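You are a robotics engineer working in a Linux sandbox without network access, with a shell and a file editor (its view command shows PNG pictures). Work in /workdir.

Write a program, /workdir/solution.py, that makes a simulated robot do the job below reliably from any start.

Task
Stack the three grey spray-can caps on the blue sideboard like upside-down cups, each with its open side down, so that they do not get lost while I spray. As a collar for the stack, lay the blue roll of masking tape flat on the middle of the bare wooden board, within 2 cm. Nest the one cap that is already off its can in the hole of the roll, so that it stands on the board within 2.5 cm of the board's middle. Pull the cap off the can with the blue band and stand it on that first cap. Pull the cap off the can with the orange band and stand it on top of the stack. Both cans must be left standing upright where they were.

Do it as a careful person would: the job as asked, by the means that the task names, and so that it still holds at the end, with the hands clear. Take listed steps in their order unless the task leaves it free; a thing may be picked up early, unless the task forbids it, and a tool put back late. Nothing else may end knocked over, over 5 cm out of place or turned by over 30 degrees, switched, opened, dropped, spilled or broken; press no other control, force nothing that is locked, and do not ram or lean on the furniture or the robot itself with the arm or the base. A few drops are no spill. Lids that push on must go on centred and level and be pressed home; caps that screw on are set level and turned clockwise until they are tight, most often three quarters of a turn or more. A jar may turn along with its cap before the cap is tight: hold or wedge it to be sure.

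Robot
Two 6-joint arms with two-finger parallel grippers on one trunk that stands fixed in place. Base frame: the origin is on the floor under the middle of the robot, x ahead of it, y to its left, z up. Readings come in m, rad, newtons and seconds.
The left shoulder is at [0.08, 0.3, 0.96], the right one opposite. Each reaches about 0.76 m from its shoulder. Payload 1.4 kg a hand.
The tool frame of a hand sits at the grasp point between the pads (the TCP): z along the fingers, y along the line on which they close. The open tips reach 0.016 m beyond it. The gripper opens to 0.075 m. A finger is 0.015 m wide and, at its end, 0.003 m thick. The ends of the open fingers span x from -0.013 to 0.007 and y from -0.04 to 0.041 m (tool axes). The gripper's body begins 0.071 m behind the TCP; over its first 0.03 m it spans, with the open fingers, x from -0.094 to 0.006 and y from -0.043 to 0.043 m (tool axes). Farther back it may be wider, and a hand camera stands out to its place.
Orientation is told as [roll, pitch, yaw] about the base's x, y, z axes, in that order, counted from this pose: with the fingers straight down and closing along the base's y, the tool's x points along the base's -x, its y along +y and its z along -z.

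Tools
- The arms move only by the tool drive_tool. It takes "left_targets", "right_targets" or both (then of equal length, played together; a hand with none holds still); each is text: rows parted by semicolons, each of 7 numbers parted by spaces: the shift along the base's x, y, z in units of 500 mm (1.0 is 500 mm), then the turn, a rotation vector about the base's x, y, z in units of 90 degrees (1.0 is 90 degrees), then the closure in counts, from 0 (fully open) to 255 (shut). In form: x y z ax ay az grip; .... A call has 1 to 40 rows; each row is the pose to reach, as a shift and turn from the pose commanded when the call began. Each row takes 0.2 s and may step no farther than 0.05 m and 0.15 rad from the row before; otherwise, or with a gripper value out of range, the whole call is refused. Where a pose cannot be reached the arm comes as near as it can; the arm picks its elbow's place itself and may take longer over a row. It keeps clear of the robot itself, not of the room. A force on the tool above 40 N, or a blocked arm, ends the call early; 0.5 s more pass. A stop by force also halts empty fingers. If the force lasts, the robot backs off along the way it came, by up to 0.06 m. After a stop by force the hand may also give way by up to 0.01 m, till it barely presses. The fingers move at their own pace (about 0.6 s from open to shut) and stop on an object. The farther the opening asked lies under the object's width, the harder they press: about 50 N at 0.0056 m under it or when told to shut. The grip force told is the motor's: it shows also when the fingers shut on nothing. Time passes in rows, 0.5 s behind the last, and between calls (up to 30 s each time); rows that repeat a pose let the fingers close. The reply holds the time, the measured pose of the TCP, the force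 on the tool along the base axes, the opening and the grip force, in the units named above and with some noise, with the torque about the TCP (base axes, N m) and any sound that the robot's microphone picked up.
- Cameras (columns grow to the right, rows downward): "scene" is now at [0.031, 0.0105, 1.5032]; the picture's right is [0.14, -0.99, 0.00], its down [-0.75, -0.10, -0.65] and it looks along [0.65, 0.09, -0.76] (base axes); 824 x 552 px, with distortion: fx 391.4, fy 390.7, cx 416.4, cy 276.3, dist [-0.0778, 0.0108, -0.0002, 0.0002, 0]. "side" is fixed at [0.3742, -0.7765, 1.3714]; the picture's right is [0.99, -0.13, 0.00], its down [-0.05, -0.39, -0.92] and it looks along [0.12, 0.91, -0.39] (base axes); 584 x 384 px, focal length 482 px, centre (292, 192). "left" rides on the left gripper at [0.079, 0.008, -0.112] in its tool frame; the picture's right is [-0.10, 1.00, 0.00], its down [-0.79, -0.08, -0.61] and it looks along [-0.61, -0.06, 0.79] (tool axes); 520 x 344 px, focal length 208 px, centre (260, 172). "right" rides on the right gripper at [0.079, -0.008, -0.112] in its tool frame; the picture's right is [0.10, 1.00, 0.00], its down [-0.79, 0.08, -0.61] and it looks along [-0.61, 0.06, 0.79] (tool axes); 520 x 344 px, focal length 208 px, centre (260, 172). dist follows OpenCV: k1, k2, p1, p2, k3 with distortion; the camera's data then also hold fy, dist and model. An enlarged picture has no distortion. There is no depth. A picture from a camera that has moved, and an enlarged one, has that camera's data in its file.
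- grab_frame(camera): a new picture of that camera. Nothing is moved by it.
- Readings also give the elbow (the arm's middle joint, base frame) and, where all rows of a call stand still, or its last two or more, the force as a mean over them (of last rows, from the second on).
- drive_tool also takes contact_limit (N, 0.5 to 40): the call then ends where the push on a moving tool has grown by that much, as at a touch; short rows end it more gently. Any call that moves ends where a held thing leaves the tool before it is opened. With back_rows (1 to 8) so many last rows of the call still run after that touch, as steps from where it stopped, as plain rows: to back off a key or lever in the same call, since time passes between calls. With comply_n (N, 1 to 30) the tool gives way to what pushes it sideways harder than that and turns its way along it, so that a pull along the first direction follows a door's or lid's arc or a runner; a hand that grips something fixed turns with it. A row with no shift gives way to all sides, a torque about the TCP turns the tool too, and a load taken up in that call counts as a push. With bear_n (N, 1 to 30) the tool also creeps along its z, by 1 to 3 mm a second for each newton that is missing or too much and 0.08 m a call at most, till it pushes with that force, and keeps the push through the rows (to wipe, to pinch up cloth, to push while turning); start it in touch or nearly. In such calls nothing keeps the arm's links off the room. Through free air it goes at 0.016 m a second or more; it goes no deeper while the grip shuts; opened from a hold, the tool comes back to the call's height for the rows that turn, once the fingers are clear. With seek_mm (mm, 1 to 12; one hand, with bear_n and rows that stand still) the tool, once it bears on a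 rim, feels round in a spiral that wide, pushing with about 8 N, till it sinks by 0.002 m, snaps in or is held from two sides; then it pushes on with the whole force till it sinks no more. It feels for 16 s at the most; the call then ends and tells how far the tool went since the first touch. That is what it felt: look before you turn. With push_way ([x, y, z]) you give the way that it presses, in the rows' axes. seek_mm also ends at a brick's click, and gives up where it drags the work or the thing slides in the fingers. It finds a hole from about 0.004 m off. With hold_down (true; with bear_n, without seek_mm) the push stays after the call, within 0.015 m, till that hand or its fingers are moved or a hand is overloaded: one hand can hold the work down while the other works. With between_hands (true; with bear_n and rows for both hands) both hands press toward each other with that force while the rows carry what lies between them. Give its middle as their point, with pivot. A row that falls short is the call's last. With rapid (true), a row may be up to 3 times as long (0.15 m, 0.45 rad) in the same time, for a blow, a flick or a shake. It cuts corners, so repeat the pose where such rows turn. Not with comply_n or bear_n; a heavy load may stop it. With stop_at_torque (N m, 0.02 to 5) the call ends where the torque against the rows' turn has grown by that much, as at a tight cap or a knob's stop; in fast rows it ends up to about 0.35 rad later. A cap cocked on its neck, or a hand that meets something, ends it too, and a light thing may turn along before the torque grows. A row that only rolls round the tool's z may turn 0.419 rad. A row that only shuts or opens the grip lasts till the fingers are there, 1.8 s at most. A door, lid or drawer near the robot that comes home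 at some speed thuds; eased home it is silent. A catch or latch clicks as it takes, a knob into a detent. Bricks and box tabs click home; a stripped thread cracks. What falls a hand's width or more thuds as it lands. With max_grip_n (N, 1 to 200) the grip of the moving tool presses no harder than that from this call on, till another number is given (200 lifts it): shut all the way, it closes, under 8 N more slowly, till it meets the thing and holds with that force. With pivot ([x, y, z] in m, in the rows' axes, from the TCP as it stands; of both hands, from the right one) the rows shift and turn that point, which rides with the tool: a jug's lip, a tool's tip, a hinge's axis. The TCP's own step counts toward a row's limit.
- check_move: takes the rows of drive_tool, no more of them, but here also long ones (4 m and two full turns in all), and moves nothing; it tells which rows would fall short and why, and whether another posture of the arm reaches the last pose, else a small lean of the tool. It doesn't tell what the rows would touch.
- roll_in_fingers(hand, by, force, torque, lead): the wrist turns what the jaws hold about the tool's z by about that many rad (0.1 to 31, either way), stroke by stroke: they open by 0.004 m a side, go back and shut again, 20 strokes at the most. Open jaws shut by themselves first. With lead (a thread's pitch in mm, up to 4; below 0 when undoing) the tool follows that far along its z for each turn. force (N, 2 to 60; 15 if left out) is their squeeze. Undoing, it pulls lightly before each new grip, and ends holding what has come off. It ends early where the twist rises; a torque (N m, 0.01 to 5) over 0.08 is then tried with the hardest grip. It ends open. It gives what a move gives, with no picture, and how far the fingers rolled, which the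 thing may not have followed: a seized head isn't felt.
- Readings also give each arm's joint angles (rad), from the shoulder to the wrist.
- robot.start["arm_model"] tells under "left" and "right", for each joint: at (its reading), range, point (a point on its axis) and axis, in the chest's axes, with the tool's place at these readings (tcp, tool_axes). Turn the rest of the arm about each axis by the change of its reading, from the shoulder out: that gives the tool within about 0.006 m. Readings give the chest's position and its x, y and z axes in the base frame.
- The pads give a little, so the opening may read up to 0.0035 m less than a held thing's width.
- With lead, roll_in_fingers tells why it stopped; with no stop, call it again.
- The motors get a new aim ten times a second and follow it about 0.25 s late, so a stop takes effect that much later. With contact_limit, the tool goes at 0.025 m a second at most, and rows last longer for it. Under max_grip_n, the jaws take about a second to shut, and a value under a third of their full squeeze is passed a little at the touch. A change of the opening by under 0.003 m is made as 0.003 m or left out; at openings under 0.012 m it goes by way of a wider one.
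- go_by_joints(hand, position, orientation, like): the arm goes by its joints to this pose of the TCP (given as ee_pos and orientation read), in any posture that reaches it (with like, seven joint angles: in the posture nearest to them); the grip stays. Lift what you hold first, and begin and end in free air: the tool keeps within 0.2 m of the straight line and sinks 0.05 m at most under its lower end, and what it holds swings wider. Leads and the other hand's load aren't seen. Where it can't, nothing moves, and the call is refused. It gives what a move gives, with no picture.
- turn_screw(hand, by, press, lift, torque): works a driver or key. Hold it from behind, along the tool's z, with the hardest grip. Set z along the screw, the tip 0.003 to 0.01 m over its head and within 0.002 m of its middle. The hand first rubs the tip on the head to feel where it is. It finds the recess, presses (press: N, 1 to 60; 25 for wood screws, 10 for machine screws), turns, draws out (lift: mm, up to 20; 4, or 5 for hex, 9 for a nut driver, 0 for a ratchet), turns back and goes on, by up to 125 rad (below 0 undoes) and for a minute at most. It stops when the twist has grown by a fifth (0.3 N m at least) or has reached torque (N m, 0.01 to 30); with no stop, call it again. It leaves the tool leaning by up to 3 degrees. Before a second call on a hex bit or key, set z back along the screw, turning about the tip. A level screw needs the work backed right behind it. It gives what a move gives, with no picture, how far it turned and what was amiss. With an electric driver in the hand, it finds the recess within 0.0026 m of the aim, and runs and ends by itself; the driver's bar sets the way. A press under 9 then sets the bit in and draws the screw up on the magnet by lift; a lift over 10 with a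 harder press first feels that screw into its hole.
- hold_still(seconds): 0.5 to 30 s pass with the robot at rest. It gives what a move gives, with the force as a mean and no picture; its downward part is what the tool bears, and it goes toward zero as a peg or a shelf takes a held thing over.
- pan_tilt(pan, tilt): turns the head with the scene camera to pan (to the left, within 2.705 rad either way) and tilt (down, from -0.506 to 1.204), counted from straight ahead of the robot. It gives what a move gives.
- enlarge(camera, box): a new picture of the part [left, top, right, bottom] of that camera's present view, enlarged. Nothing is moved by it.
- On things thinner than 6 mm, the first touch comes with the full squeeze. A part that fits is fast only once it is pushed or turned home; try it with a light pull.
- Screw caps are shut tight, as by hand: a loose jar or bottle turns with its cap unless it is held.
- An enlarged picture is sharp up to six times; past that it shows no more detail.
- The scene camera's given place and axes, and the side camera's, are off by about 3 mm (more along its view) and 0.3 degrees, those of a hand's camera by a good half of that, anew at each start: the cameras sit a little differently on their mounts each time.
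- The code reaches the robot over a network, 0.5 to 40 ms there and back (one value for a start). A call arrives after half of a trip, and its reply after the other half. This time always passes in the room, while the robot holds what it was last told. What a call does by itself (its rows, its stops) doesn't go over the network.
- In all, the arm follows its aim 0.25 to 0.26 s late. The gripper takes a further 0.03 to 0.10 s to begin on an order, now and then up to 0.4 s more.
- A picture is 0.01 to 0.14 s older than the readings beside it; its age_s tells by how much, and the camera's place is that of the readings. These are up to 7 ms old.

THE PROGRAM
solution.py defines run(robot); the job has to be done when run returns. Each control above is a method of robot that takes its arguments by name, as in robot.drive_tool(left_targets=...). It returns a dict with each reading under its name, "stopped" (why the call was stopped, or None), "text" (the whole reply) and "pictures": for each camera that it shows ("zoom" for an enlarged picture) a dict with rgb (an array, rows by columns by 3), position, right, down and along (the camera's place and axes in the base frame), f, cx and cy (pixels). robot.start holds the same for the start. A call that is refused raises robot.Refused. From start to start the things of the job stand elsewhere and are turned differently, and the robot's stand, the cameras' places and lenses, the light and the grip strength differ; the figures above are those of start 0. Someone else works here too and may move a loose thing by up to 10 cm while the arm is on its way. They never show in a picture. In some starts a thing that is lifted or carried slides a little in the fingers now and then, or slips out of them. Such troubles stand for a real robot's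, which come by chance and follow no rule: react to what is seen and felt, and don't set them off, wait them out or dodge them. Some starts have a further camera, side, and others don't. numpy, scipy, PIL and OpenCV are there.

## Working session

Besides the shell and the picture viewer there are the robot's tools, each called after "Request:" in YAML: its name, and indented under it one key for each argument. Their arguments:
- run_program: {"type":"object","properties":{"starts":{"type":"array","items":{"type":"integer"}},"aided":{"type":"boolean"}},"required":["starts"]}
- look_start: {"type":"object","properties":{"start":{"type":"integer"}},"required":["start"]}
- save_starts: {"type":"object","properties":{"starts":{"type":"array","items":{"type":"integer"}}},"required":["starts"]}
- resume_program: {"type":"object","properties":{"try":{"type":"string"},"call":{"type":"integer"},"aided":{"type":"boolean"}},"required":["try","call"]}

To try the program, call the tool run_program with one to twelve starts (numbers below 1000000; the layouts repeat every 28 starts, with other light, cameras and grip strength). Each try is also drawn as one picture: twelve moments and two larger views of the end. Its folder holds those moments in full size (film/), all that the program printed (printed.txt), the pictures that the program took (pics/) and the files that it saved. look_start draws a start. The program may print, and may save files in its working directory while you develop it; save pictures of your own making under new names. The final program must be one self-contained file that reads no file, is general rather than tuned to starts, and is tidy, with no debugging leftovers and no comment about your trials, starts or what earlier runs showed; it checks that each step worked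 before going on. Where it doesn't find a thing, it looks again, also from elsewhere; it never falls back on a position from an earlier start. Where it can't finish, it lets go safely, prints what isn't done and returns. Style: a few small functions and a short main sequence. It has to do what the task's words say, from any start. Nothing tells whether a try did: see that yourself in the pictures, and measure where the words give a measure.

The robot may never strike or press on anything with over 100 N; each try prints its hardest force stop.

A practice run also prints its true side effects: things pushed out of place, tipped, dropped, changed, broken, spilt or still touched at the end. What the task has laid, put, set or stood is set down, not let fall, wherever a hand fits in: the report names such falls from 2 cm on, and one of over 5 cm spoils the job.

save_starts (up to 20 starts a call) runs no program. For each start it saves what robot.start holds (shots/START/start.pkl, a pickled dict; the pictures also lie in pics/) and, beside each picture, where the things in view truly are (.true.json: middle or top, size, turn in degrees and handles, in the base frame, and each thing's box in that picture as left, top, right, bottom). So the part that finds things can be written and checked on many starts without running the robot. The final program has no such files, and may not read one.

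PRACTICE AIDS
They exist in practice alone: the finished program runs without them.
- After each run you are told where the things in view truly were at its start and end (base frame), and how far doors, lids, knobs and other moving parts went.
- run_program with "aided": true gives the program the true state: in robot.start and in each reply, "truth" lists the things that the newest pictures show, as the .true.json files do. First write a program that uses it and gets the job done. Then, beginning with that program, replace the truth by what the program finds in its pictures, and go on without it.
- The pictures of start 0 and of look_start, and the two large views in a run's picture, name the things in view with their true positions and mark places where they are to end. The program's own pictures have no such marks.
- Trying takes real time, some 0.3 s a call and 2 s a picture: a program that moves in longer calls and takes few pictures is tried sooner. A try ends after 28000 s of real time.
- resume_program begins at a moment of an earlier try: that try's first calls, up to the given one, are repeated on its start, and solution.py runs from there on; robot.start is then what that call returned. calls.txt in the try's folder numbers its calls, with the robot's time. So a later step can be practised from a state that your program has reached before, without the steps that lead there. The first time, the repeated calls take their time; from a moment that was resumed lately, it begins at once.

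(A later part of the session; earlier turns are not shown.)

```bash
cd /workdir && cat parts/f_job.py
```

```text
# ---------------------------------------------------------------- handling things

TAPE_GRIPS = [Grip(0.023, (30, 70), 45, [(0.015, 0.055), (0, 0.026)], aside=way * 0.047, force=30, width=0.042,
                   holds=(0.012, 0.03)) for way in (1, -1)]
LOOSE_GRIP = Grip(0.045, (46, 66), 56, [(0.06, 0.04), (0.03, 0.012)], back=0.003, force=15)
TUMBLED_GRIP = Grip(0.04, (50, 62), 58, LOOSE_GRIP.stages, back=0.004, force=15)
TIPPED_GRIP = Grip(0.03, (-40, -20), -32, [(-0.04, 0.1)])
PULL_GRIP = Grip(0.036, (44, 76), 54, [(0.07, 0.015), (0.035, 0.003)], back=0.003)
CAN_GRIP = Grip(0.11, (82, 88), 86, [(0.075, 0.02), (0.04, 0.005)], shut=0.058, holds=(0.061, 0.07))
HOVER = Grip(0.13, (40, 60), 50, [], back=0.06)


def park_pose(arm):
    place = np.array([0.3, 0.42 * arm.side, 1.08])
    return Pose(place, tool_axes(heading(arm, place), 1.05))


def unfold(arms, world):
    """Lifts both hands from between the things, out of the head camera's way, and checks the cameras' mounts."""
    drive({arm: arm.rows_to([Pose([*arm.pose.p[:2], 1.07], tool_axes(0, 0.6)), park_pose(arm)], 0.025) for arm in arms})
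    for bearer in (*arms, world):
        bearer.calibrate()


def park(arm):
    if norm(arm.pose.p - park_pose(arm).p) > 0.05:
        travel(arm, park_pose(arm))


def take_bearings(arms, world):
    """Learns the offsets of the joints from looks at the roll and the board in several postures."""
    tape, board = world.tape, world.board
    for arm in arms:
        arm.forget()
        for shape, thing, lean in [(TAPE, tape, 0), (TAPE, tape, -0.8), (TAPE, tape, 0.6), (BOARD, board, 0)]:
            facing = heading(arm, thing.p) + lean * arm.side
            cost, (tool,) = agree_on(Site(arm, HOVER, thing.p, world.posts(), facing=facing, leeway=20 if lean else 40))
            if cost < 0.8 or not arm.offsets.any():
                travel(arm, tool)
                arm.learn(shape, thing)
        park(arm)
    world.survey()
    if world.lost or max(norm(world.tape.p - tape.p), norm(world.board.p - board.p)) > 0.008:
        raise Trouble("the roll or the board has moved meanwhile")
    world.has_bearings = True


def approach(arm, tool, shape, thing):
    """Goes to a pose short of a thing and sees from there where it truly is."""
    travel(arm, tool)
    if arm.held:
        arm.check_hold()
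    arm.sight(shape, thing, 0.025)


def shut_on(arm, shape, thing, grip, tool):
    """Steers the fingers round a thing by the hand's camera and shuts them."""
    arm.width = grip.width
    approach(arm, backed(tool, *grip.stages[0]), shape, thing)
    arm.way = grip
    for stage in [*grip.stages[1:], (0, 0)]:
        for _ in range(3):
            arm.settle(backed(tool, *stage), 0.0015)
            if (grip is CAN_GRIP and not any(stage)) or arm.sight(shape, thing) < 0.002:
                break
    arm.grip(grip.shut, grip.force)
    if not grip.holds[0] < arm.opening < grip.holds[1]:
        raise Trouble("the fingers did not shut on the thing")


def lift(arm, height):
    goal = arm.pose + height * UP
    for _ in range(8):
        if arm.miss(goal)[0][2] > 0.005:
            arm.shift(*arm.miss(goal))


def take(arm, shape, thing, grip, tool):
    """Picks up a cap or the roll."""
    shut_on(arm, shape, thing, grip, tool)
    arm.held, arm.held_at = shape, arm.pose.inverse() * thing
    arm.check_hold()
    arm.world.remove(thing)
    lift(arm, 0.035)
    arm.check_hold()


def righting(arm, tool):
    """The turn from a tool pose that makes the held thing upright."""
    return rotvec(swing(tool.R @ arm.held_at.R[:, 2], UP))


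def tool_for(arm, foot, tool, most=0.15, lean=0):
    """The pose near the given one in which the held thing stands at a place, righted by a limited turn."""
    R = turn(-lean * tool.R[:, 1]) @ turn(clipped(righting(arm, tool), most)) @ tool.R
    load = Pose(R=R) * arm.held_at
    return Pose(foot - flat(load.p) - arm.held.bottom(load) * UP, R)


def aim(arm, foot, tool):
    """The pose in which the held thing stands at a place: upright or, where reach is short, leaning back a little."""
    if norm(righting(arm, tool)) > 0.2:
        raise Trouble(f"the thing has turned in the {arm.name} hand")
    slack = arm.balls(tool_for(arm, foot, tool))[2]
    return tool_for(arm, foot, tool, lean=0 if arm.held in CANS else np.clip(4 * (0.025 - slack), 0, 0.09))


def let_go(arm):
    """Opens the fingers and draws them back the way they came."""
    grip, arm.held, arm.way = arm.way, None, None
    arm.grip(grip.width)
    raised = arm.reading + 0.008 * UP
    drive({arm: arm.rows_to([raised, backed(raised, *grip.stages[0])], 0.008)})


def free_spots(world, posts, radius):
    """Places on the open middle of the sideboard, where both hands can work."""
    spots = lattice(ALONG_TOP, [0.04, 0.2], [0.04, 0.04]) + [max(world.front, 0.4) + 0.04, 0, TABLE]
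    gaps = gap_to_posts(spots[:, None], radius, posts)
    return spots[gaps >= min(0.03, gaps.max())]


def plan_aside(arm, shape, grip, tilt, posts):
    """Cost, spot and tool pose for setting down a thing that is held at a tilt, where it can well be taken again."""
    def plan(spot, way):
        site = Site(arm, grip, spot, posts, **way)
        costs = site.costs + 8 * abs(grip.tilts - tilt)
        if shape is LYING:
            again = Site(arm.other, TUMBLED_GRIP, spot, posts, **way).costs.min()
        else:
            again = sum(Site(one, LOOSE_GRIP, spot, posts).costs.min() for one in (arm, arm.other))
        return costs.min() + again + abs(spot[1]), spot, site.pose(costs.argmin())

    across = [dict(facing=yaw, leeway=0) for yaw in arm.side * np.radians([60, 75, 90])]
    return cheapest(plan(spot, way) for spot in free_spots(arm.world, posts, shape.radius)
                    for way in (across if grip is TIPPED_GRIP else [{}]))


def put_aside(arm):
    """Sets the held cap or roll down on a free spot."""
    tilt = level_numbers(tool_for(arm, UP, arm.pose, np.pi))[4]
    _, spot, tool = plan_aside(arm, arm.held, arm.way, tilt, arm.world.posts())
    travel(arm, tool_for(arm, spot + 0.035 * UP, tool, 0.06), 0.02)
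    with suppress(Trouble):
        arm.check_hold()
    arm.touch_down(tool_for(arm, spot, tool, 0.06))
    if arm.held in CAPS:
        arm.world.loose[Pose(spot)] = arm.held
    else:
        arm.world.tape = Pose(spot)
    let_go(arm)


# ---------------------------------------------------------------- the cans

def can_site(arm, foot, posts, **how):
    return Site(arm, CAN_GRIP, foot, posts, CAN.post(foot), **how)


def burden(arm, *places):
    """The cost of bearing a can as far out as these places; it counts for more after a setback."""
    reach = max(norm(flat(place - shoulder_axis(arm.side))) for place in places)
    return 7 * (1 + arm.world.attempt) * reach + 60 * max(reach - 0.57, 0)


def take_can(arm, name, tool):
    can = arm.world.cans[name]
    shut_on(arm, CAN_TOP if arm.world.capped[name] else BARE_TOP, can, CAN_GRIP, tool)
    arm.held, arm.held_at = arm.world.can_shape(name), arm.pose.inverse() * can
    arm.world.homes.setdefault(name, can)


def stand_can(arm):
    """Stands the held can where it is."""
    arm.touch_down(tool_for(arm, arm.world.ground((arm.pose * arm.held_at).p), arm.pose, 0))


def carry_can(arm, name, foot, tool):
    """Carries the held can low over the top, stands it at a place and keeps it in the fingers."""
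    def check_height(most):
        if (arm.pose * arm.held_at).p[2] > TABLE + most:
            raise Trouble("the can has slid in the fingers")

    del arm.world.cans[name]
    try:
        lift(arm, 0.022)
        check_height(0.045)
        arm.follow(route(arm, aim(arm, foot + 0.026 * UP, tool)), 0.015)
        arm.touch_down(aim(arm, foot, tool))
        check_height(0.018)
    finally:
        arm.world.cans[name] = Pose(flat((arm.pose * arm.held_at).p) + TABLE * UP)


def move_can(arms, world, name, place):
    can = world.cans[name]
    posts = world.posts(without=[can])
    plans = {arm: agree_on(can_site(arm, can.p, posts), can_site(arm, place.p, posts)) for arm in arms}
    arm = min(arms, key=lambda arm: plans[arm][0] + burden(arm, can.p, place.p))
    pick, put = plans[arm][1]
    take_can(arm, name, pick)
    carry_can(arm, name, place.p, put)
    let_go(arm)


def arm_balls(arm, tools):
    return [np.concatenate(part) for part in zip(*(arm.balls(tool)[:2] for tool in tools))]


def stand_aside(arm, name, tools):
    """Stands a can, for a while, clear of the arm in these poses and of the head's sight, rather at a side."""
    world, arms, can = arm.world, (arm, arm.other), arm.world.cans[name]
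    posts, balls = world.posts(without=[can]), arm_balls(arm, tools)
    sights = np.vstack([np.linspace(thing.p, world.view.camera.p, 30) for thing in [world.board, *world.loose]])

    def cost(spot):
        gaps = [gap_to_posts(*balls, CAN.post(spot)) - 0.03, gap_to_posts(sights, 0.02, CAN.post(spot)),
                gap_to_posts(np.linspace(can.p, spot, 4)[1:], CAP_R, posts)]
        handling = min(can_site(one, spot, posts).costs.min() + burden(one, can.p, spot) for one in arms)
        return sum(map(crowding, gaps)) + handling + 3 * norm(spot - can.p) + (abs(spot[1]) < 0.2)

    spots = lattice(ALONG_TOP, [0.08, 0.2], [0.04, 0.04]) + [world.front + 0.08, can.p[1], TABLE]
    spots = sorted(spots[world.is_bare(spots)], key=cost)
    if len(spots) <= world.attempt // 2:
        raise Trouble("there is no room to stand a can aside")
    world.lay_bys[name] = Pose(spots[world.attempt // 2])
    move_can(arms, world, name, world.lay_bys[name])


def make_room(arm, tools):
    """Stands a can aside if the arm would brush it in one of these poses; tells whether it did."""
    for name, can in arm.world.cans.items():
        if gap_to_posts(*arm_balls(arm, tools), arm.world.can_shape(name).post(can.p)) < 0.006:
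            stand_aside(arm, name, tools)
            return True
    return False


def look_behind_cans(arms, world):
    """Looks with a hand's camera where the head cannot, and stands aside a can that has something behind it."""
    for name in sorted(set(world.cans) - world.searched):
        can = world.cans[name]
        arm, behind = arms[int(can.p[1] < 0)], Pose(can.p + 0.11 * unit(flat(can.p)))
        travel(arm, Pose([0.36, 0.4 * arm.side, 1.06], tool_axes(-0.6 * arm.side, 0.7)))
        view = arm.view()
        park(arm)
        patch = view.project(behind.apply(lattice(ALONG_TOP, [0.025, 0.025], [0.0025, 0.0025])))
        if norm(view.read(view.grain(), patch)).max() > 0.8:
            _, tools = agree_on(Site(arm, LOOSE_GRIP, behind.p, world.posts(without=[can])))
            world.loose[behind] = CAP
            stand_aside(arm, name, tools)
            return world.searched.add(name)
    raise Trouble("nothing is hidden behind the cans")


# ---------------------------------------------------------------- the roll and the stack

def lay_tape(arms, world):
    tape, goal = world.tape, world.board.p + BOARD_H * UP
    posts = world.posts(without=[tape])
    _, (pick, put), arm, grip = cheapest(
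        (*agree_on(Site(arm, grip, tape.p, posts), Site(arm, grip, goal, posts[posts[:, 3] > goal[2]])), arm, grip)
        for arm in arms for grip in TAPE_GRIPS)
    if make_room(arm, [pick, put]):
        return
    goal[0] -= np.clip(0.05 - arm.balls(put)[2], 0, 0.01)
    take(arm, TAPE, tape, grip, pick)
    approach(arm, backed(aim(arm, goal, put), 0.03, 0.04), BOARD, world.board)
    arm.settle(aim(arm, goal + 0.016 * UP, put), 0.003)
    arm.check_hold()
    arm.sight(BOARD, world.board)
    arm.touch_down(aim(arm, goal, put))
    world.tape = Pose(goal)
    let_go(arm)


def stack_site(arm, grip):
    world = arm.world
    foot = world.stack[-1].p + CAP_H * UP if world.stack else world.tape.p
    return Site(arm, grip, foot, world.posts(without=[*world.stack, *world.loose, world.tape]))


def hover(arm, base, under, put, gap, tolerance):
    """Centres the held cap over its base; from so near, the stack shows too little of itself to tell its lean."""
    foot = under.p + (base.height + gap) * UP
    for _ in range(5):
        arm.settle(aim(arm, foot, put), 0.6 * tolerance)
        arm.check_hold()
        arm.sight(base, under, doubt=FREE if base is TAPE else STEADY)
        if norm(arm.miss(aim(arm, foot, put))[0]) < tolerance:
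            return


def is_seated(arm, foot):
    """Whether the held cap is down at a place and upright enough to stay there."""
    cap = arm.pose * arm.held_at
    return norm(flat(cap.p - foot)) < 0.004 and CAP.bottom(cap) - foot[2] < 0.006 and cap.R[2, 2] > np.cos(0.12)


def stack_cap(arm, put):
    """Stands the held cap in the roll or on the top cap, and lets go only when it is seated."""
    world = arm.world
    under = world.stack[-1] if world.stack else world.tape
    base = Shape(CAP.hull, collar=world.tape.p - under.p) if world.stack else TAPE
    rim = under.p + base.height * UP
    foot = rim if world.stack else under.p
    approach(arm, backed(aim(arm, rim, put), 0.075, 0.03), base, under)
    hover(arm, base, under, put, 0.022, 0.006)
    for _ in range(3):
        hover(arm, base, under, put, 0.012 if world.stack else 0.007, 0.002)
        arm.touch_down(aim(arm, foot, put), seen=True)
        if is_seated(arm, foot):
            world.stack.append(Pose(foot))
            return let_go(arm)
        lift(arm, rim[2] - foot[2] + 0.015)
    raise Trouble("the cap does not sit centred and upright")


def stack_loose_cap(arms, world):
    """Stacks the lightest of the loose caps; their greys darken in the order of the stack."""
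    cap = max(world.loose, key=lambda cap: world.view.lightness(cap.apply(ring(0.015, CAP_H, 12))))
    posts = world.posts(without=[cap])
    _, (pick, put), arm = cheapest((*agree_on(Site(arm, LOOSE_GRIP, cap.p, posts), stack_site(arm, LOOSE_GRIP)), arm)
                                   for arm in arms)
    if make_room(arm, [pick, put]):
        return
    take(arm, CAP, cap, LOOSE_GRIP, pick)
    stack_cap(arm, put)


def tip_over(arms, world, cap):
    """Gives a tumbled cap a quarter turn away from the hand; three at the most bring it upright."""
    def plan(arm, quarters, facing=None, leeway=60):
        cost, (pick,) = agree_on(Site(arm, TUMBLED_GRIP, cap.p, posts, facing=facing, leeway=leeway))
        more, _, put = plan_aside(arm, CAPS[(quarters + 1) % 4], TIPPED_GRIP, level_numbers(pick)[4] - np.pi / 2, posts)
        return cost + 0.1 * more - 1.5 * quarters, arm, quarters, pick, put

    posts, yaw = world.posts(without=[cap]), np.arctan2(cap.R[1, 0], cap.R[0, 0])
    ways = [(3, yaw, 0), (1, yaw + np.pi, 0)] if world.loose[cap] is LYING else [(2,)]
    _, arm, quarters, pick, put = cheapest(plan(arm, *way) for arm in arms for way in ways)
    if make_room(arm, [pick, put, backed(put, *TIPPED_GRIP.stages[0])]):
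        return
    cap.R = turn(level_numbers(pick)[3] * UP)
    take(arm, CAPS[quarters], cap, TUMBLED_GRIP, pick)
    arm.held, arm.way = CAPS[(quarters + 1) % 4], TIPPED_GRIP
    arm.held_at = arm.held_at * tipped(quarters) * tipped(quarters + 1).inverse()
    put_aside(arm)


def clear_away(arms, world):
    """Takes the top cap, or else the roll, from where it cannot stay to a free spot."""
    shape, thing, grips = (CAP, world.stack[-1], [LOOSE_GRIP]) if world.stack else (TAPE, world.tape, TAPE_GRIPS)
    posts = world.posts(without=world.stack + [world.tape])
    _, (pick,), arm, grip = cheapest((*agree_on(Site(arm, grip, thing.p, posts, R=thing.R)), arm, grip)
                                     for arm in arms for grip in grips)
    take(arm, shape, thing, grip, pick)
    put_aside(arm)


# ---------------------------------------------------------------- pulling the caps off

def lift_off(arms, world, cap):
    """Takes a cap that hangs loose on a can to a free spot."""
    can = min(world.cans.values(), key=lambda can: norm(can.p - cap.p))
    posts, own = world.posts(without=[cap, can]), BARE_CAN.post(can.p)
    _, (pick,), arm = cheapest((*agree_on(Site(arm, LOOSE_GRIP, cap.p, posts, own, R=cap.R)), arm) for arm in arms)
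    take(arm, CAP, cap, LOOSE_GRIP, pick)
    lift(arm, 0.03)
    put_aside(arm)


def plan_pull(holder, can, berth):
    """Cost, holder, work spot, the holder's poses at can, spot and berth, and the puller's at cap and stack."""
    puller, posts = holder.other, holder.world.posts(without=[can])
    here, back = (can_site(holder, place.p, posts) for place in (can, berth))
    stack = stack_site(puller, PULL_GRIP)
    detour = 1 + min(stack_site(arm, LOOSE_GRIP).costs.min() for arm in (holder, puller))
    direct = stack.costs.min() < detour
    extra = (0 if direct else detour) + burden(holder, can.p, berth.p)
    least = (here.costs + back.costs).min() + (stack.costs.min() if direct else 0)
    spots, best = free_spots(holder.world, posts, CAP_R), (np.inf,)
    remote = extra + 4 * abs(spots[:, 1]) + norm(spots - can.p)
    for i, yaw in product(remote.argsort(), -holder.side * np.radians([80, 65, 95])):
        there = can_site(holder, spots[i], posts, facing=yaw, leeway=0, stages=[(0, 0.03)])
        cost, holding = agree_on(here, there, back)
        if remote[i] + max(cost, least) + 0.3 < best[0]:
            cap = Site(puller, PULL_GRIP, spots[i] + CAN_RIM * UP, posts, other=holder.balls(holding[1])[:2],
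                       facing=yaw + holder.side * np.pi, leeway=35, stages=[*PULL_GRIP.stages, (0, 0.07)])
            more, (pull, put) = agree_on(cap, stack if direct else cap)
            plan = remote[i] + cost + more, holder, spots[i], *holding, pull, put if direct else None
            best = cheapest([best, plan])
    return best


def pull_apart(holder, puller):
    """Draws the cap up ever harder, at last in tugs, while the other hand keeps the can down; both stay level."""
    starts = {arm: arm.pose for arm in (holder, puller)}
    rests = {arm: arm.command for arm in (holder, puller)}

    def parted():
        return holder.miss(starts[holder])[0][2] - puller.miss(starts[puller])[0][2] > 0.022

    def strained(arm, by):
        miss, twist = arm.miss(starts[arm])
        by = 0.5 * flat(miss) + (by + min(miss[2], 0) * (arm is holder)) * UP
        return [Pose(arm.command.p + by, turn(0.7 * twist) @ arm.command.R)]

    with suppress(Trouble, holder.robot.Refused):
        for _ in range(20):
            if not parted() and norm(puller.command.p - puller.reading.p) < 0.05:
                drive({holder: strained(holder, -0.0045), puller: strained(puller, 0.007)})
        for more in (0.4, 0.8, 1.2, 1.6, 2.0, 2.4):
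            if not parted():
                shares = 1 + more * np.array([0.25, 0.5, 0.75, 1, 1, 0.75, 0.5, 0.25, 0])
                drive({arm: list(arm.reading.toward(arm.command, shares)) for arm in starts})
    done = parted()
    if done:
        rests[puller] = puller.read_as(starts[puller] + max(0.06, puller.pose.p[2] - starts[puller].p[2]) * UP)
    drive({arm: arm.rows_to([rest], 0.015) for arm, rest in rests.items()})
    if not done:
        raise Trouble("the cap does not come off")


def uncap(arms, world, name):
    for other in [other for other, spot in world.lay_bys.items() if abs(spot.p[1]) < 0.2]:
        del world.lay_bys[other]
        if other != name:
            return move_can(arms, world, other, world.homes[other])
    can = world.cans[name]
    berth = world.lay_bys.get(name, world.homes.get(name, can))
    _, holder, spot, pick, hold, back, pull, put = cheapest(plan_pull(arm, can, berth) for arm in arms)
    puller = holder.other
    take_can(holder, name, pick)
    carry_can(holder, name, spot, hold)
    can = world.cans[name]
    shut_on(puller, CAN_TOP, can, PULL_GRIP, pull + (can.p - spot))
    puller.held_at = puller.pose.inverse() * (can + CAN_RIM * UP)
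    pull_apart(holder, puller)
    world.capped[name], holder.held, puller.held = False, BARE_CAN, CAP
    puller.check_hold()
    aside = max(can.p, berth.p, key=lambda place: place[1] * puller.side) + [0, 0.13 * puller.side, 0.26]
    travel(puller, Pose(aside, tool_axes(heading(puller, aside), level_numbers(pull)[4])))
    carry_can(holder, name, berth.p, back)
    let_go(holder)
    park(holder)
    if put is None:
        put_aside(puller)
    else:
        stack_cap(puller, put)


# ---------------------------------------------------------------- the job

def next_step(arms, world):
    """The first part of the job that is not done, and what does it; a can out of its place may hide things."""
    missing = world.lost or (["a cap"] if world.has_bearings and world.lacks_cap() else [])
    stuck, able = missing and world.attempt > 3, world.has_bearings and len(world.cans) == 2
    if stuck or len(world.stack) == 3:
        world.lay_bys.clear()
    for cap, shape in world.loose.items() if able else []:
        if shape is PERCHED:
            return "a cap hangs loose on a can", lambda: lift_off(arms, world, cap)
    for name, home in world.homes.items() if able else []:
        berth = world.lay_bys.get(name, home)
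        free = all(norm(cap.p - berth.p) > 0.08 for cap in world.loose)
        if (stuck or not world.capped[name]) and free and norm(world.cans[name].p - berth.p) > 0.02:
            return f"the can with the {name} band is not back in its place", lambda: move_can(arms, world, name, berth)
    if missing:
        search = (lambda: look_behind_cans(arms, world)) if able and world.attempt else None
        return f"{missing[0]} was not found", search
    if not world.has_bearings:
        return "the hands have not found their bearings", lambda: take_bearings(arms, world)
    if norm(flat(world.tape.p - world.board.p)) > (0.018 if world.stack else 0.014) or is_propped(world.tape):
        step = clear_away if world.stack or is_propped(world.tape) else lay_tape
        return "the roll is not flat on the board's middle", lambda: step(arms, world)
    for cap, shape in world.loose.items():
        if shape is not CAP:
            return "a cap does not stand with its open side down", lambda: tip_over(arms, world, cap)
    if world.loose:
        return "a loose cap is not stacked", lambda: stack_loose_cap(arms, world)
    for name in ("blue", "orange"):
        if world.capped[name]:
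            return f"the can with the {name} band still has its cap", lambda: uncap(arms, world, name)
    return None, None


def free_hands(arms):
    """Puts down whatever the hands still hold and takes them clear."""
    for arm in arms:
        if arm.way and (not arm.held or arm.opening < arm.way.holds[0]):
            let_go(arm)
    for arm in arms:
        if arm.held in CANS:
            stand_can(arm)
            let_go(arm)
    for arm in sorted(arms, key=lambda arm: arm.held is not None):
        if arm.held:
            arm.shift(0.03 * UP)
            put_aside(arm)
        park(arm)


def run(robot):
    world = World(robot)
    arms = left, right = Arm(robot, world, "left"), Arm(robot, world, "right")
    left.other, right.other = right, left
    wanting = "the things were not found"
    for _ in range(40):
        try:
            free_hands(arms) if world.board else unfold(arms, world)
            world.survey()
            wanting, step = next_step(arms, world)
            if wanting is None:
                return print("The caps are stacked in the roll and both cans are in their places.")
            if step is None:
                raise Trouble(wanting)
            step()
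            world.attempt = 0
        except (Trouble, robot.Refused) as trouble:
            print(f"Setback: {trouble}.")
            world.attempt += 1
            if world.attempt > 8:
                break
    with suppress(Trouble, robot.Refused):
        free_hands(arms)
    print(f"The job is not done: {wanting}, and the stack has {len(world.stack)} of its three caps.")
```

```bash
cd /workdir && cat parts/a_geo.py parts/b_vision.py
```

```text
from contextlib import suppress
from itertools import product

import cv2
import numpy as np
from scipy.spatial.transform import Rotation

UP = np.array([0.0, 0.0, 1.0])
FLIP = np.diag([-1.0, 1, -1])
TABLE = 0.80
CAP_R, CAP_H = 0.033, 0.0512
DOME, CAN_RIM, CAN_H = 0.137, 0.1474, 0.179
TAPE_R, TAPE_H = 0.056, 0.025
BOARD_HALF, BOARD_H, BEVEL = np.array([0.095, 0.065]), 0.018, 0.0005
OPEN = 0.075


class Trouble(Exception):
    """A step did not go as planned."""


# ---------------------------------------------------------------- geometry

def norm(v):
    return np.linalg.norm(v, axis=-1)


def unit(v):
    return v / np.maximum(norm(v), 1e-9)[..., None]


def dot(a, b):
    return (a * b).sum(-1, keepdims=True)


def flat(v):
    return v * np.array([1.0, 1.0, 0.0])


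def clipped(v, most):
    return unit(v) * min(norm(v), most)


def turn(vector):
    return Rotation.from_rotvec(vector.reshape(-1, 3)).as_matrix().reshape(vector.shape + (3,))


def rotvec(matrix):
    return Rotation.from_matrix(matrix).as_rotvec()


def swing(a, b):
    """The least turn that takes the direction a to b."""
    axis = np.cross(a, b)
    return turn(unit(axis) * np.arctan2(norm(axis), a @ b))


def tool_axes(yaw, tilt):
    """Tool axes (columns): fingers close level, point along yaw, raised from straight down by tilt."""
    yaw, tilt = np.broadcast_arrays(yaw, tilt)
    c, s, ct, st = np.cos(yaw), np.sin(yaw), np.cos(tilt), np.sin(tilt)
    return np.stack([np.stack([-c * ct, -s * ct, -st], -1), np.stack([-s, c, 0 * c], -1),
                     np.stack([c * st, s * st, -ct], -1)], -1)


class Pose:
    """A place and three axes; the arrays may hold many poses."""

    def __init__(self, p=(0, 0, 0), R=np.eye(3)):
        self.p, self.R = np.asarray(p, float), R

    def __mul__(self, other):
        return Pose(self.p + (self.R @ other.p[..., None])[..., 0], self.R @ other.R)

    def __add__(self, shift):
        return Pose(self.p + shift, self.R)

    def __getitem__(self, i):
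        return Pose(self.p[i], self.R[i])

    def inverse(self):
        return Pose(-self.R.T @ self.p, self.R.T)

    def apply(self, points):
        return self.p[..., None, :] + points @ np.swapaxes(self.R, -1, -2)

    def toward(self, other, shares):
        shares = np.asarray(shares)[:, None]
        return Pose(self.p + shares * (other.p - self.p), turn(shares * rotvec(other.R @ self.R.T)) @ self.R)


def ring(radius, height, n=72):
    a = np.arange(n) * 2 * np.pi / n
    return np.c_[radius * np.cos(a), radius * np.sin(a), np.full(n, height)]


def lathe(profile):
    return np.vstack([ring(radius, height) for radius, height in profile])


# ---------------------------------------------------------------- seeing

class Shape:
    """A convex body over its foot, with circles round its side (belts) and on its ends (mouths), or a set of wires.

    Only what lies between the heights shown counts; collar is where the roll lies round or under a cap."""

    def __init__(self, hull, belts=(), mouths=(), wires=(), shown=(-1, 1), collar=None):
        self.hull, self.belts, self.mouths, self.wires = hull, belts, mouths, wires
        self.shown, self.collar = shown, collar
        self.radius, self.height = norm(hull[:, :2]).max(), hull[:, 2].max()
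        self.middle = np.clip(shown, 0, self.height).mean() * UP

    def post(self, foot):
        """The body as an upright cylinder: x, y, radius and top."""
        return np.array([[*foot[:2], self.radius, foot[2] + self.height]])

    def bottom(self, pose):
        return pose.apply(self.hull)[:, 2].min()

    def hides(self, points, eye):
        """Which points lie in or behind the body, taken as a round post; all are counted from its foot."""
        rays = points - eye
        enter = np.maximum((self.height - eye[2]) / np.minimum(rays[:, 2:], -1e-6), 0)
        nearest = np.clip(-dot(flat(rays), eye) / dot(flat(rays), rays), enter, 1)
        return (enter[:, 0] < 1) & (norm(flat(eye + nearest * rays)) < self.radius + 0.002)


def tipped(quarters):
    """A cap's own frame, counted from the spot that it rests on, after quarter turns that tip its top toward x."""
    R = turn(np.array([0, quarters * np.pi / 2, 0]))
    pose = Pose(-flat(R @ CAP.middle), R)
    return pose + -CAP.bottom(pose) * UP


CAP_PROFILE = [(0.0327, 0)] + [(0.0276 + 0.0046 * np.cos(a), CAP_H - 0.0046 * (1 - np.sin(a)))
                               for a in np.radians([0, 30, 60, 90])]
CAP = Shape(lathe(CAP_PROFILE))
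CAPS = [CAP] + [Shape(pose.apply(CAP.hull), mouths=[(0.0318, pose * Pose(R=FLIP))]) for pose in map(tipped, (1, 2, 3))]
UPTURNED, LYING = CAPS[2:]
CAP_TOP = Shape(CAP.hull, shown=(0.012, 1))
PERCHED = Shape(CAP.hull)
CAN = Shape(lathe([(0.0325, 0)] + [(r, z + CAN_RIM) for r, z in CAP_PROFILE]), belts=[(0.0327, CAN_RIM)])
BARE_CAN = Shape(lathe([(0.0325, 0), (0.0325, CAN_RIM), (0.008, CAN_H)]))
CAN_BODY = Shape(CAN.hull, shown=(-1, CAN_RIM - 0.004))
CAN_TOP = Shape(CAN.hull, CAN.belts, shown=(CAN_RIM - 0.01, 1))
BARE_TOP = Shape(lathe([(0.0325, 0), (0.0325, CAN_RIM)]), shown=(CAN_RIM - 0.05, 1))
CANS = (CAN, BARE_CAN)
TAPE = Shape(lathe([(TAPE_R, 0), (TAPE_R, TAPE_H)]), mouths=[(0.041, Pose(TAPE_H * UP))])
BOARD = Shape(np.array(list(product(*np.outer(BOARD_HALF - BEVEL, (-1, 1)), (BEVEL, BOARD_H - BEVEL)))))
FINGER_EDGES = [[(-0.0371, 0, -0.03), (-0.0135, 0, 0.006)], [(0.0075, 0.0019, 0.013), (0.0075, 0.0053, -0.006)],
                [(0.0075, 0.0077, -0.016), (0.0075, 0.0178, -0.04)]]
FINGER_WIRES = [np.add(edge, [0, OPEN / 2, 0]) * [1, way, 1] for edge in FINGER_EDGES for way in (-1, 1)]
FINGERS = Shape(np.vstack(FINGER_WIRES), wires=FINGER_WIRES)


class View:
    """A picture with its camera; moved is a known correction of the camera's place."""

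    def __init__(self, reply, moved=Pose()):
        picture, = reply["pictures"].values()
        axes = np.array([picture["right"], picture["down"], picture["along"]], float).T
        self.camera = moved * Pose(picture["position"], axes)
        self.f = np.array([picture["f"], picture.get("fy", picture["f"])])
        self.centre = np.array([picture["cx"], picture["cy"]])
        self.dist = picture.get("dist", np.zeros(5))
        self.rgb = np.asarray(picture["rgb"])
        self.size = np.array(self.rgb.shape[1::-1])
        lab = cv2.cvtColor(self.rgb.astype(np.float32) / 255, cv2.COLOR_RGB2Lab)
        self.lab = cv2.GaussianBlur(lab * np.float32([1, 2, 2]), (0, 0), 1.0)
        self.screens = []

    def project(self, points):
        d = (points - self.camera.p) @ self.camera.R
        q = np.clip(d[..., :2] / np.maximum(d[..., 2:], 0.01), -4, 4)
        r2 = np.minimum(dot(q, q), 2.5)
        return q * (1 + self.dist[0] * r2 + self.dist[1] * r2 ** 2) * self.f + self.centre

    def read(self, image, pixels):
        """Values of an image of this view's size at any array of pixels."""
        at = (pixels - 0.5).astype(np.float32).reshape(-1, pixels.shape[-2], 2)
        values = np.concatenate([cv2.remap(image, at[i:i + 30000], None, cv2.INTER_LINEAR,
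                                           borderMode=cv2.BORDER_REPLICATE) for i in range(0, len(at), 30000)])
        return values.reshape(pixels.shape[:-1] + image.shape[2:])

    def lightness(self, points, percentiles=50):
        return np.percentile(self.read(self.lab, self.project(points))[:, 0], percentiles)

    def silhouette(self, points, grow=2):
        mask = np.zeros(self.rgb.shape[:2], np.uint8)
        cv2.fillConvexPoly(mask, cv2.convexHull(self.project(points).astype(np.int32)), 1)
        return cv2.dilate(mask, np.ones((2 * grow + 1,) * 2, np.uint8))

    def screen(self, corners, covers=lambda points: True):
        """Notes a convex body that hides what it overlaps in the picture."""
        mask = self.silhouette(corners)
        self.screens.append(lambda points: (self.read(mask, self.project(points)) > 0) & covers(points))

    def screen_by(self, shape, pose):
        """Notes an upright round thing, which hides what lies in it or behind it."""
        self.screens.append(lambda points: shape.hides(points - pose.p, self.camera.p - pose.p))

    def shows(self, points):
        pixels = self.project(points)
        seen = ((pixels > 4) & (pixels < self.size - 4)).all(-1)
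        for hides in self.screens:
            seen &= ~hides(points)
        return seen

    def grain(self):
        """The direction of edges as cosine and sine of twice the angle; short where there is no edge."""
        gx, gy = (cv2.Sobel(self.lab, -1, *order) / 8 for order in ((1, 0), (0, 1)))
        xx, yy, xy = (cv2.GaussianBlur((a * b).sum(2), (0, 0), 0.8) for a, b in ((gx, gx), (gy, gy), (gx, gy)))
        return np.dstack([xx - yy, 2 * xy]) / (xx + yy + 1.0)[..., None]


def resample(view, pose, loop, step):
    """Evenly spaced points on a closed line of a body, with the line's normals in the picture."""
    loop = np.vstack([loop, loop[:1]])
    pixels = view.project(pose.apply(loop))
    length = np.r_[0, np.cumsum(norm(np.diff(pixels, axis=0)) + 1e-9)]
    at = np.arange(step / 2, length[-1], step)
    i = np.searchsorted(length, at) - 1
    depth = np.maximum((pose.apply(loop) - view.camera.p) @ view.camera.R[:, 2], 0.01)
    a, b = (length[i + 1] - at) / depth[i], (at - length[i]) / depth[i + 1]
    points = (a[:, None] * loop[i] + b[:, None] * loop[i + 1]) / (a + b)[:, None]
    return points, unit(pixels[i + 1] - pixels[i])[:, ::-1] * [1, -1]


def outline(view, shape, pose, step=3):
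    """The points of a body at which the view should show an edge, and the edge's normals."""
    eye = pose.inverse().apply(view.camera.p[None])[0]
    order = cv2.convexHull(view.project(pose.apply(shape.hull)).astype(np.float32), returnPoints=False)[:, 0]
    parts = [resample(view, pose, loop, step) for loop in shape.wires or [shape.hull[order]]]
    parts += [resample(view, pose, end.apply(ring(r, 0)), step) for r, end in shape.mouths
              if (eye - end.p) @ end.R[:, 2] > 0.01]
    for r, z in shape.belts:
        points, normals = resample(view, pose, ring(r, z), step)
        near = points[:, :2] @ eye[:2] > 1.5 * r * r
        parts.append((points[near], normals[near]))
    points, normals = (np.vstack(part) for part in zip(*parts))
    seen = view.shows(pose.apply(points)) & (points[:, 2] > shape.shown[0]) & (points[:, 2] < shape.shown[1])
    if shape.collar is None:
        return points[seen], normals[seen]
    seen &= ~TAPE.hides(points - shape.collar, eye - shape.collar)
    more, more_normals = outline(view, TAPE, pose * Pose(shape.collar), step)
    clear = ~shape.hides(more + shape.collar, eye)
    return np.vstack([points[seen], more[clear] + shape.collar]), np.vstack([normals[seen], more_normals[clear]])


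def doubled(normals):
    return np.c_[normals[:, 0] ** 2 - normals[:, 1] ** 2, 2 * normals[:, 0] * normals[:, 1]]


def find_edges(view, pixels, normals, reach):
    """How far along each normal the best edge lies, and how strong it is."""
    s = np.arange(-reach - 1, reach + 1.01, 0.5)
    colours = view.read(view.lab, pixels[:, None] + s[:, None] * normals[:, None])
    slope, s = norm(colours[:, 4:] - colours[:, :-4]), s[2:-2]
    peak = np.zeros_like(slope)
    peak[:, 1:-1] = (slope[:, 1:-1] >= slope[:, :-2]) & (slope[:, 1:-1] >= slope[:, 2:])
    worth = peak * slope / (slope + 4) * np.exp(-(s / reach) ** 2)
    k, i = np.clip(worth.argmax(1), 1, len(s) - 2), np.arange(len(pixels))
    a, b, c = slope[i, k - 1], slope[i, k], slope[i, k + 1]
    return s[k] + 0.25 * np.clip((a - c) / np.minimum(a - 2 * b + c, -1e-6), -2, 2), b * peak[i, k]


def nudge(shape, pose, change):
    """The pose after a shift and a turn about the body's middle."""
    R = turn(change[3:]) @ pose.R
    return Pose(pose.p + change[:3] + (pose.R - R) @ shape.middle, R)


def refine(view, shape, guess, doubt, shift):
    """Draws the shifted outline onto the nearest edges; doubt is how unsure each of the six freedoms is."""
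    change = np.r_[shift, 0, 0, 0] / doubt
    for reach in (6, 5, 4, 3, 3, 2, 2):
        points, normals = outline(view, shape, nudge(shape, guess, change * doubt))
        if len(points) < 20:
            break

        def along_normals(x):
            return dot(view.project(nudge(shape, guess, x * doubt).apply(points)), normals)[:, 0]

        pixels = view.project(nudge(shape, guess, change * doubt).apply(points))
        gaps, strength = find_edges(view, pixels, normals, reach)
        J = np.array([(along_normals(change + 0.01 * e) - along_normals(change)) / 0.01 for e in np.eye(6)]).T
        step = np.zeros(6)
        for _ in range(4):
            weight = strength ** 2 / (strength ** 2 + 6) / (1 + ((gaps - J @ step) / (reach / 4)) ** 2)
            step = np.linalg.solve(J.T @ (J * weight[:, None]) + np.eye(6), J.T @ (weight * gaps) - change)
        change += step
    return nudge(shape, guess, change * doubt)


def agreement(view, shape, pose, grain):
    """The share of the outline that lies on edges of the right direction."""
    points, normals = outline(view, shape, pose)
    if len(points) < 30:
        return 0.0
    pixels = view.project(pose.apply(points))
    gaps, strength = find_edges(view, pixels, normals, 3)
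    parallel = dot(view.read(grain, pixels), doubled(normals))[:, 0]
    return np.mean((abs(gaps) < 1.2) & (strength > 1.5) & (parallel > 0.25))


def fit(view, shape, guess, doubt, shifts=np.zeros((1, 3))):
    """The pose of a body near a guess and how well it agrees with the picture; shifts are tried first."""
    def worth(result):
        return result[1] - 4 * norm(result[0].p - guess.p)

    grain = view.grain()
    points, normals = outline(view, shape, guess, step=6)
    if len(points) < 15:
        return guess, 0.0
    points = guess.apply(points).astype(np.float32)
    score = np.concatenate([(view.read(grain, view.project(points + some[:, None])) * doubled(normals)).sum((1, 2))
                            for some in np.array_split(shifts, len(shifts) // 3000 + 1)])
    score = score / len(points) - 2 * norm(shifts)
    found = []
    for _ in range(4):
        shift = shifts[score.argmax()]
        score[norm(shifts - shift) < 0.006] = -np.inf
        pose = refine(view, shape, guess, np.array(doubt), shift)
        found.append((pose, agreement(view, shape, pose, grain)))
        if worth(found[-1]) > 0.85 or np.isinf(score).all():
            break
    return max(found, key=worth)


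def best_fit(fits):
    return max(fits, key=lambda result: result[1])


def lattice(axes, spans, steps):
    """Shifts within a span each way along the given axes."""
    grid = np.meshgrid(*[np.arange(-round(span / step), round(span / step) + 1) * step
                         for span, step in zip(spans, steps)])
    return np.stack(grid, -1).reshape(-1, len(spans)) @ np.array(axes, float)
```

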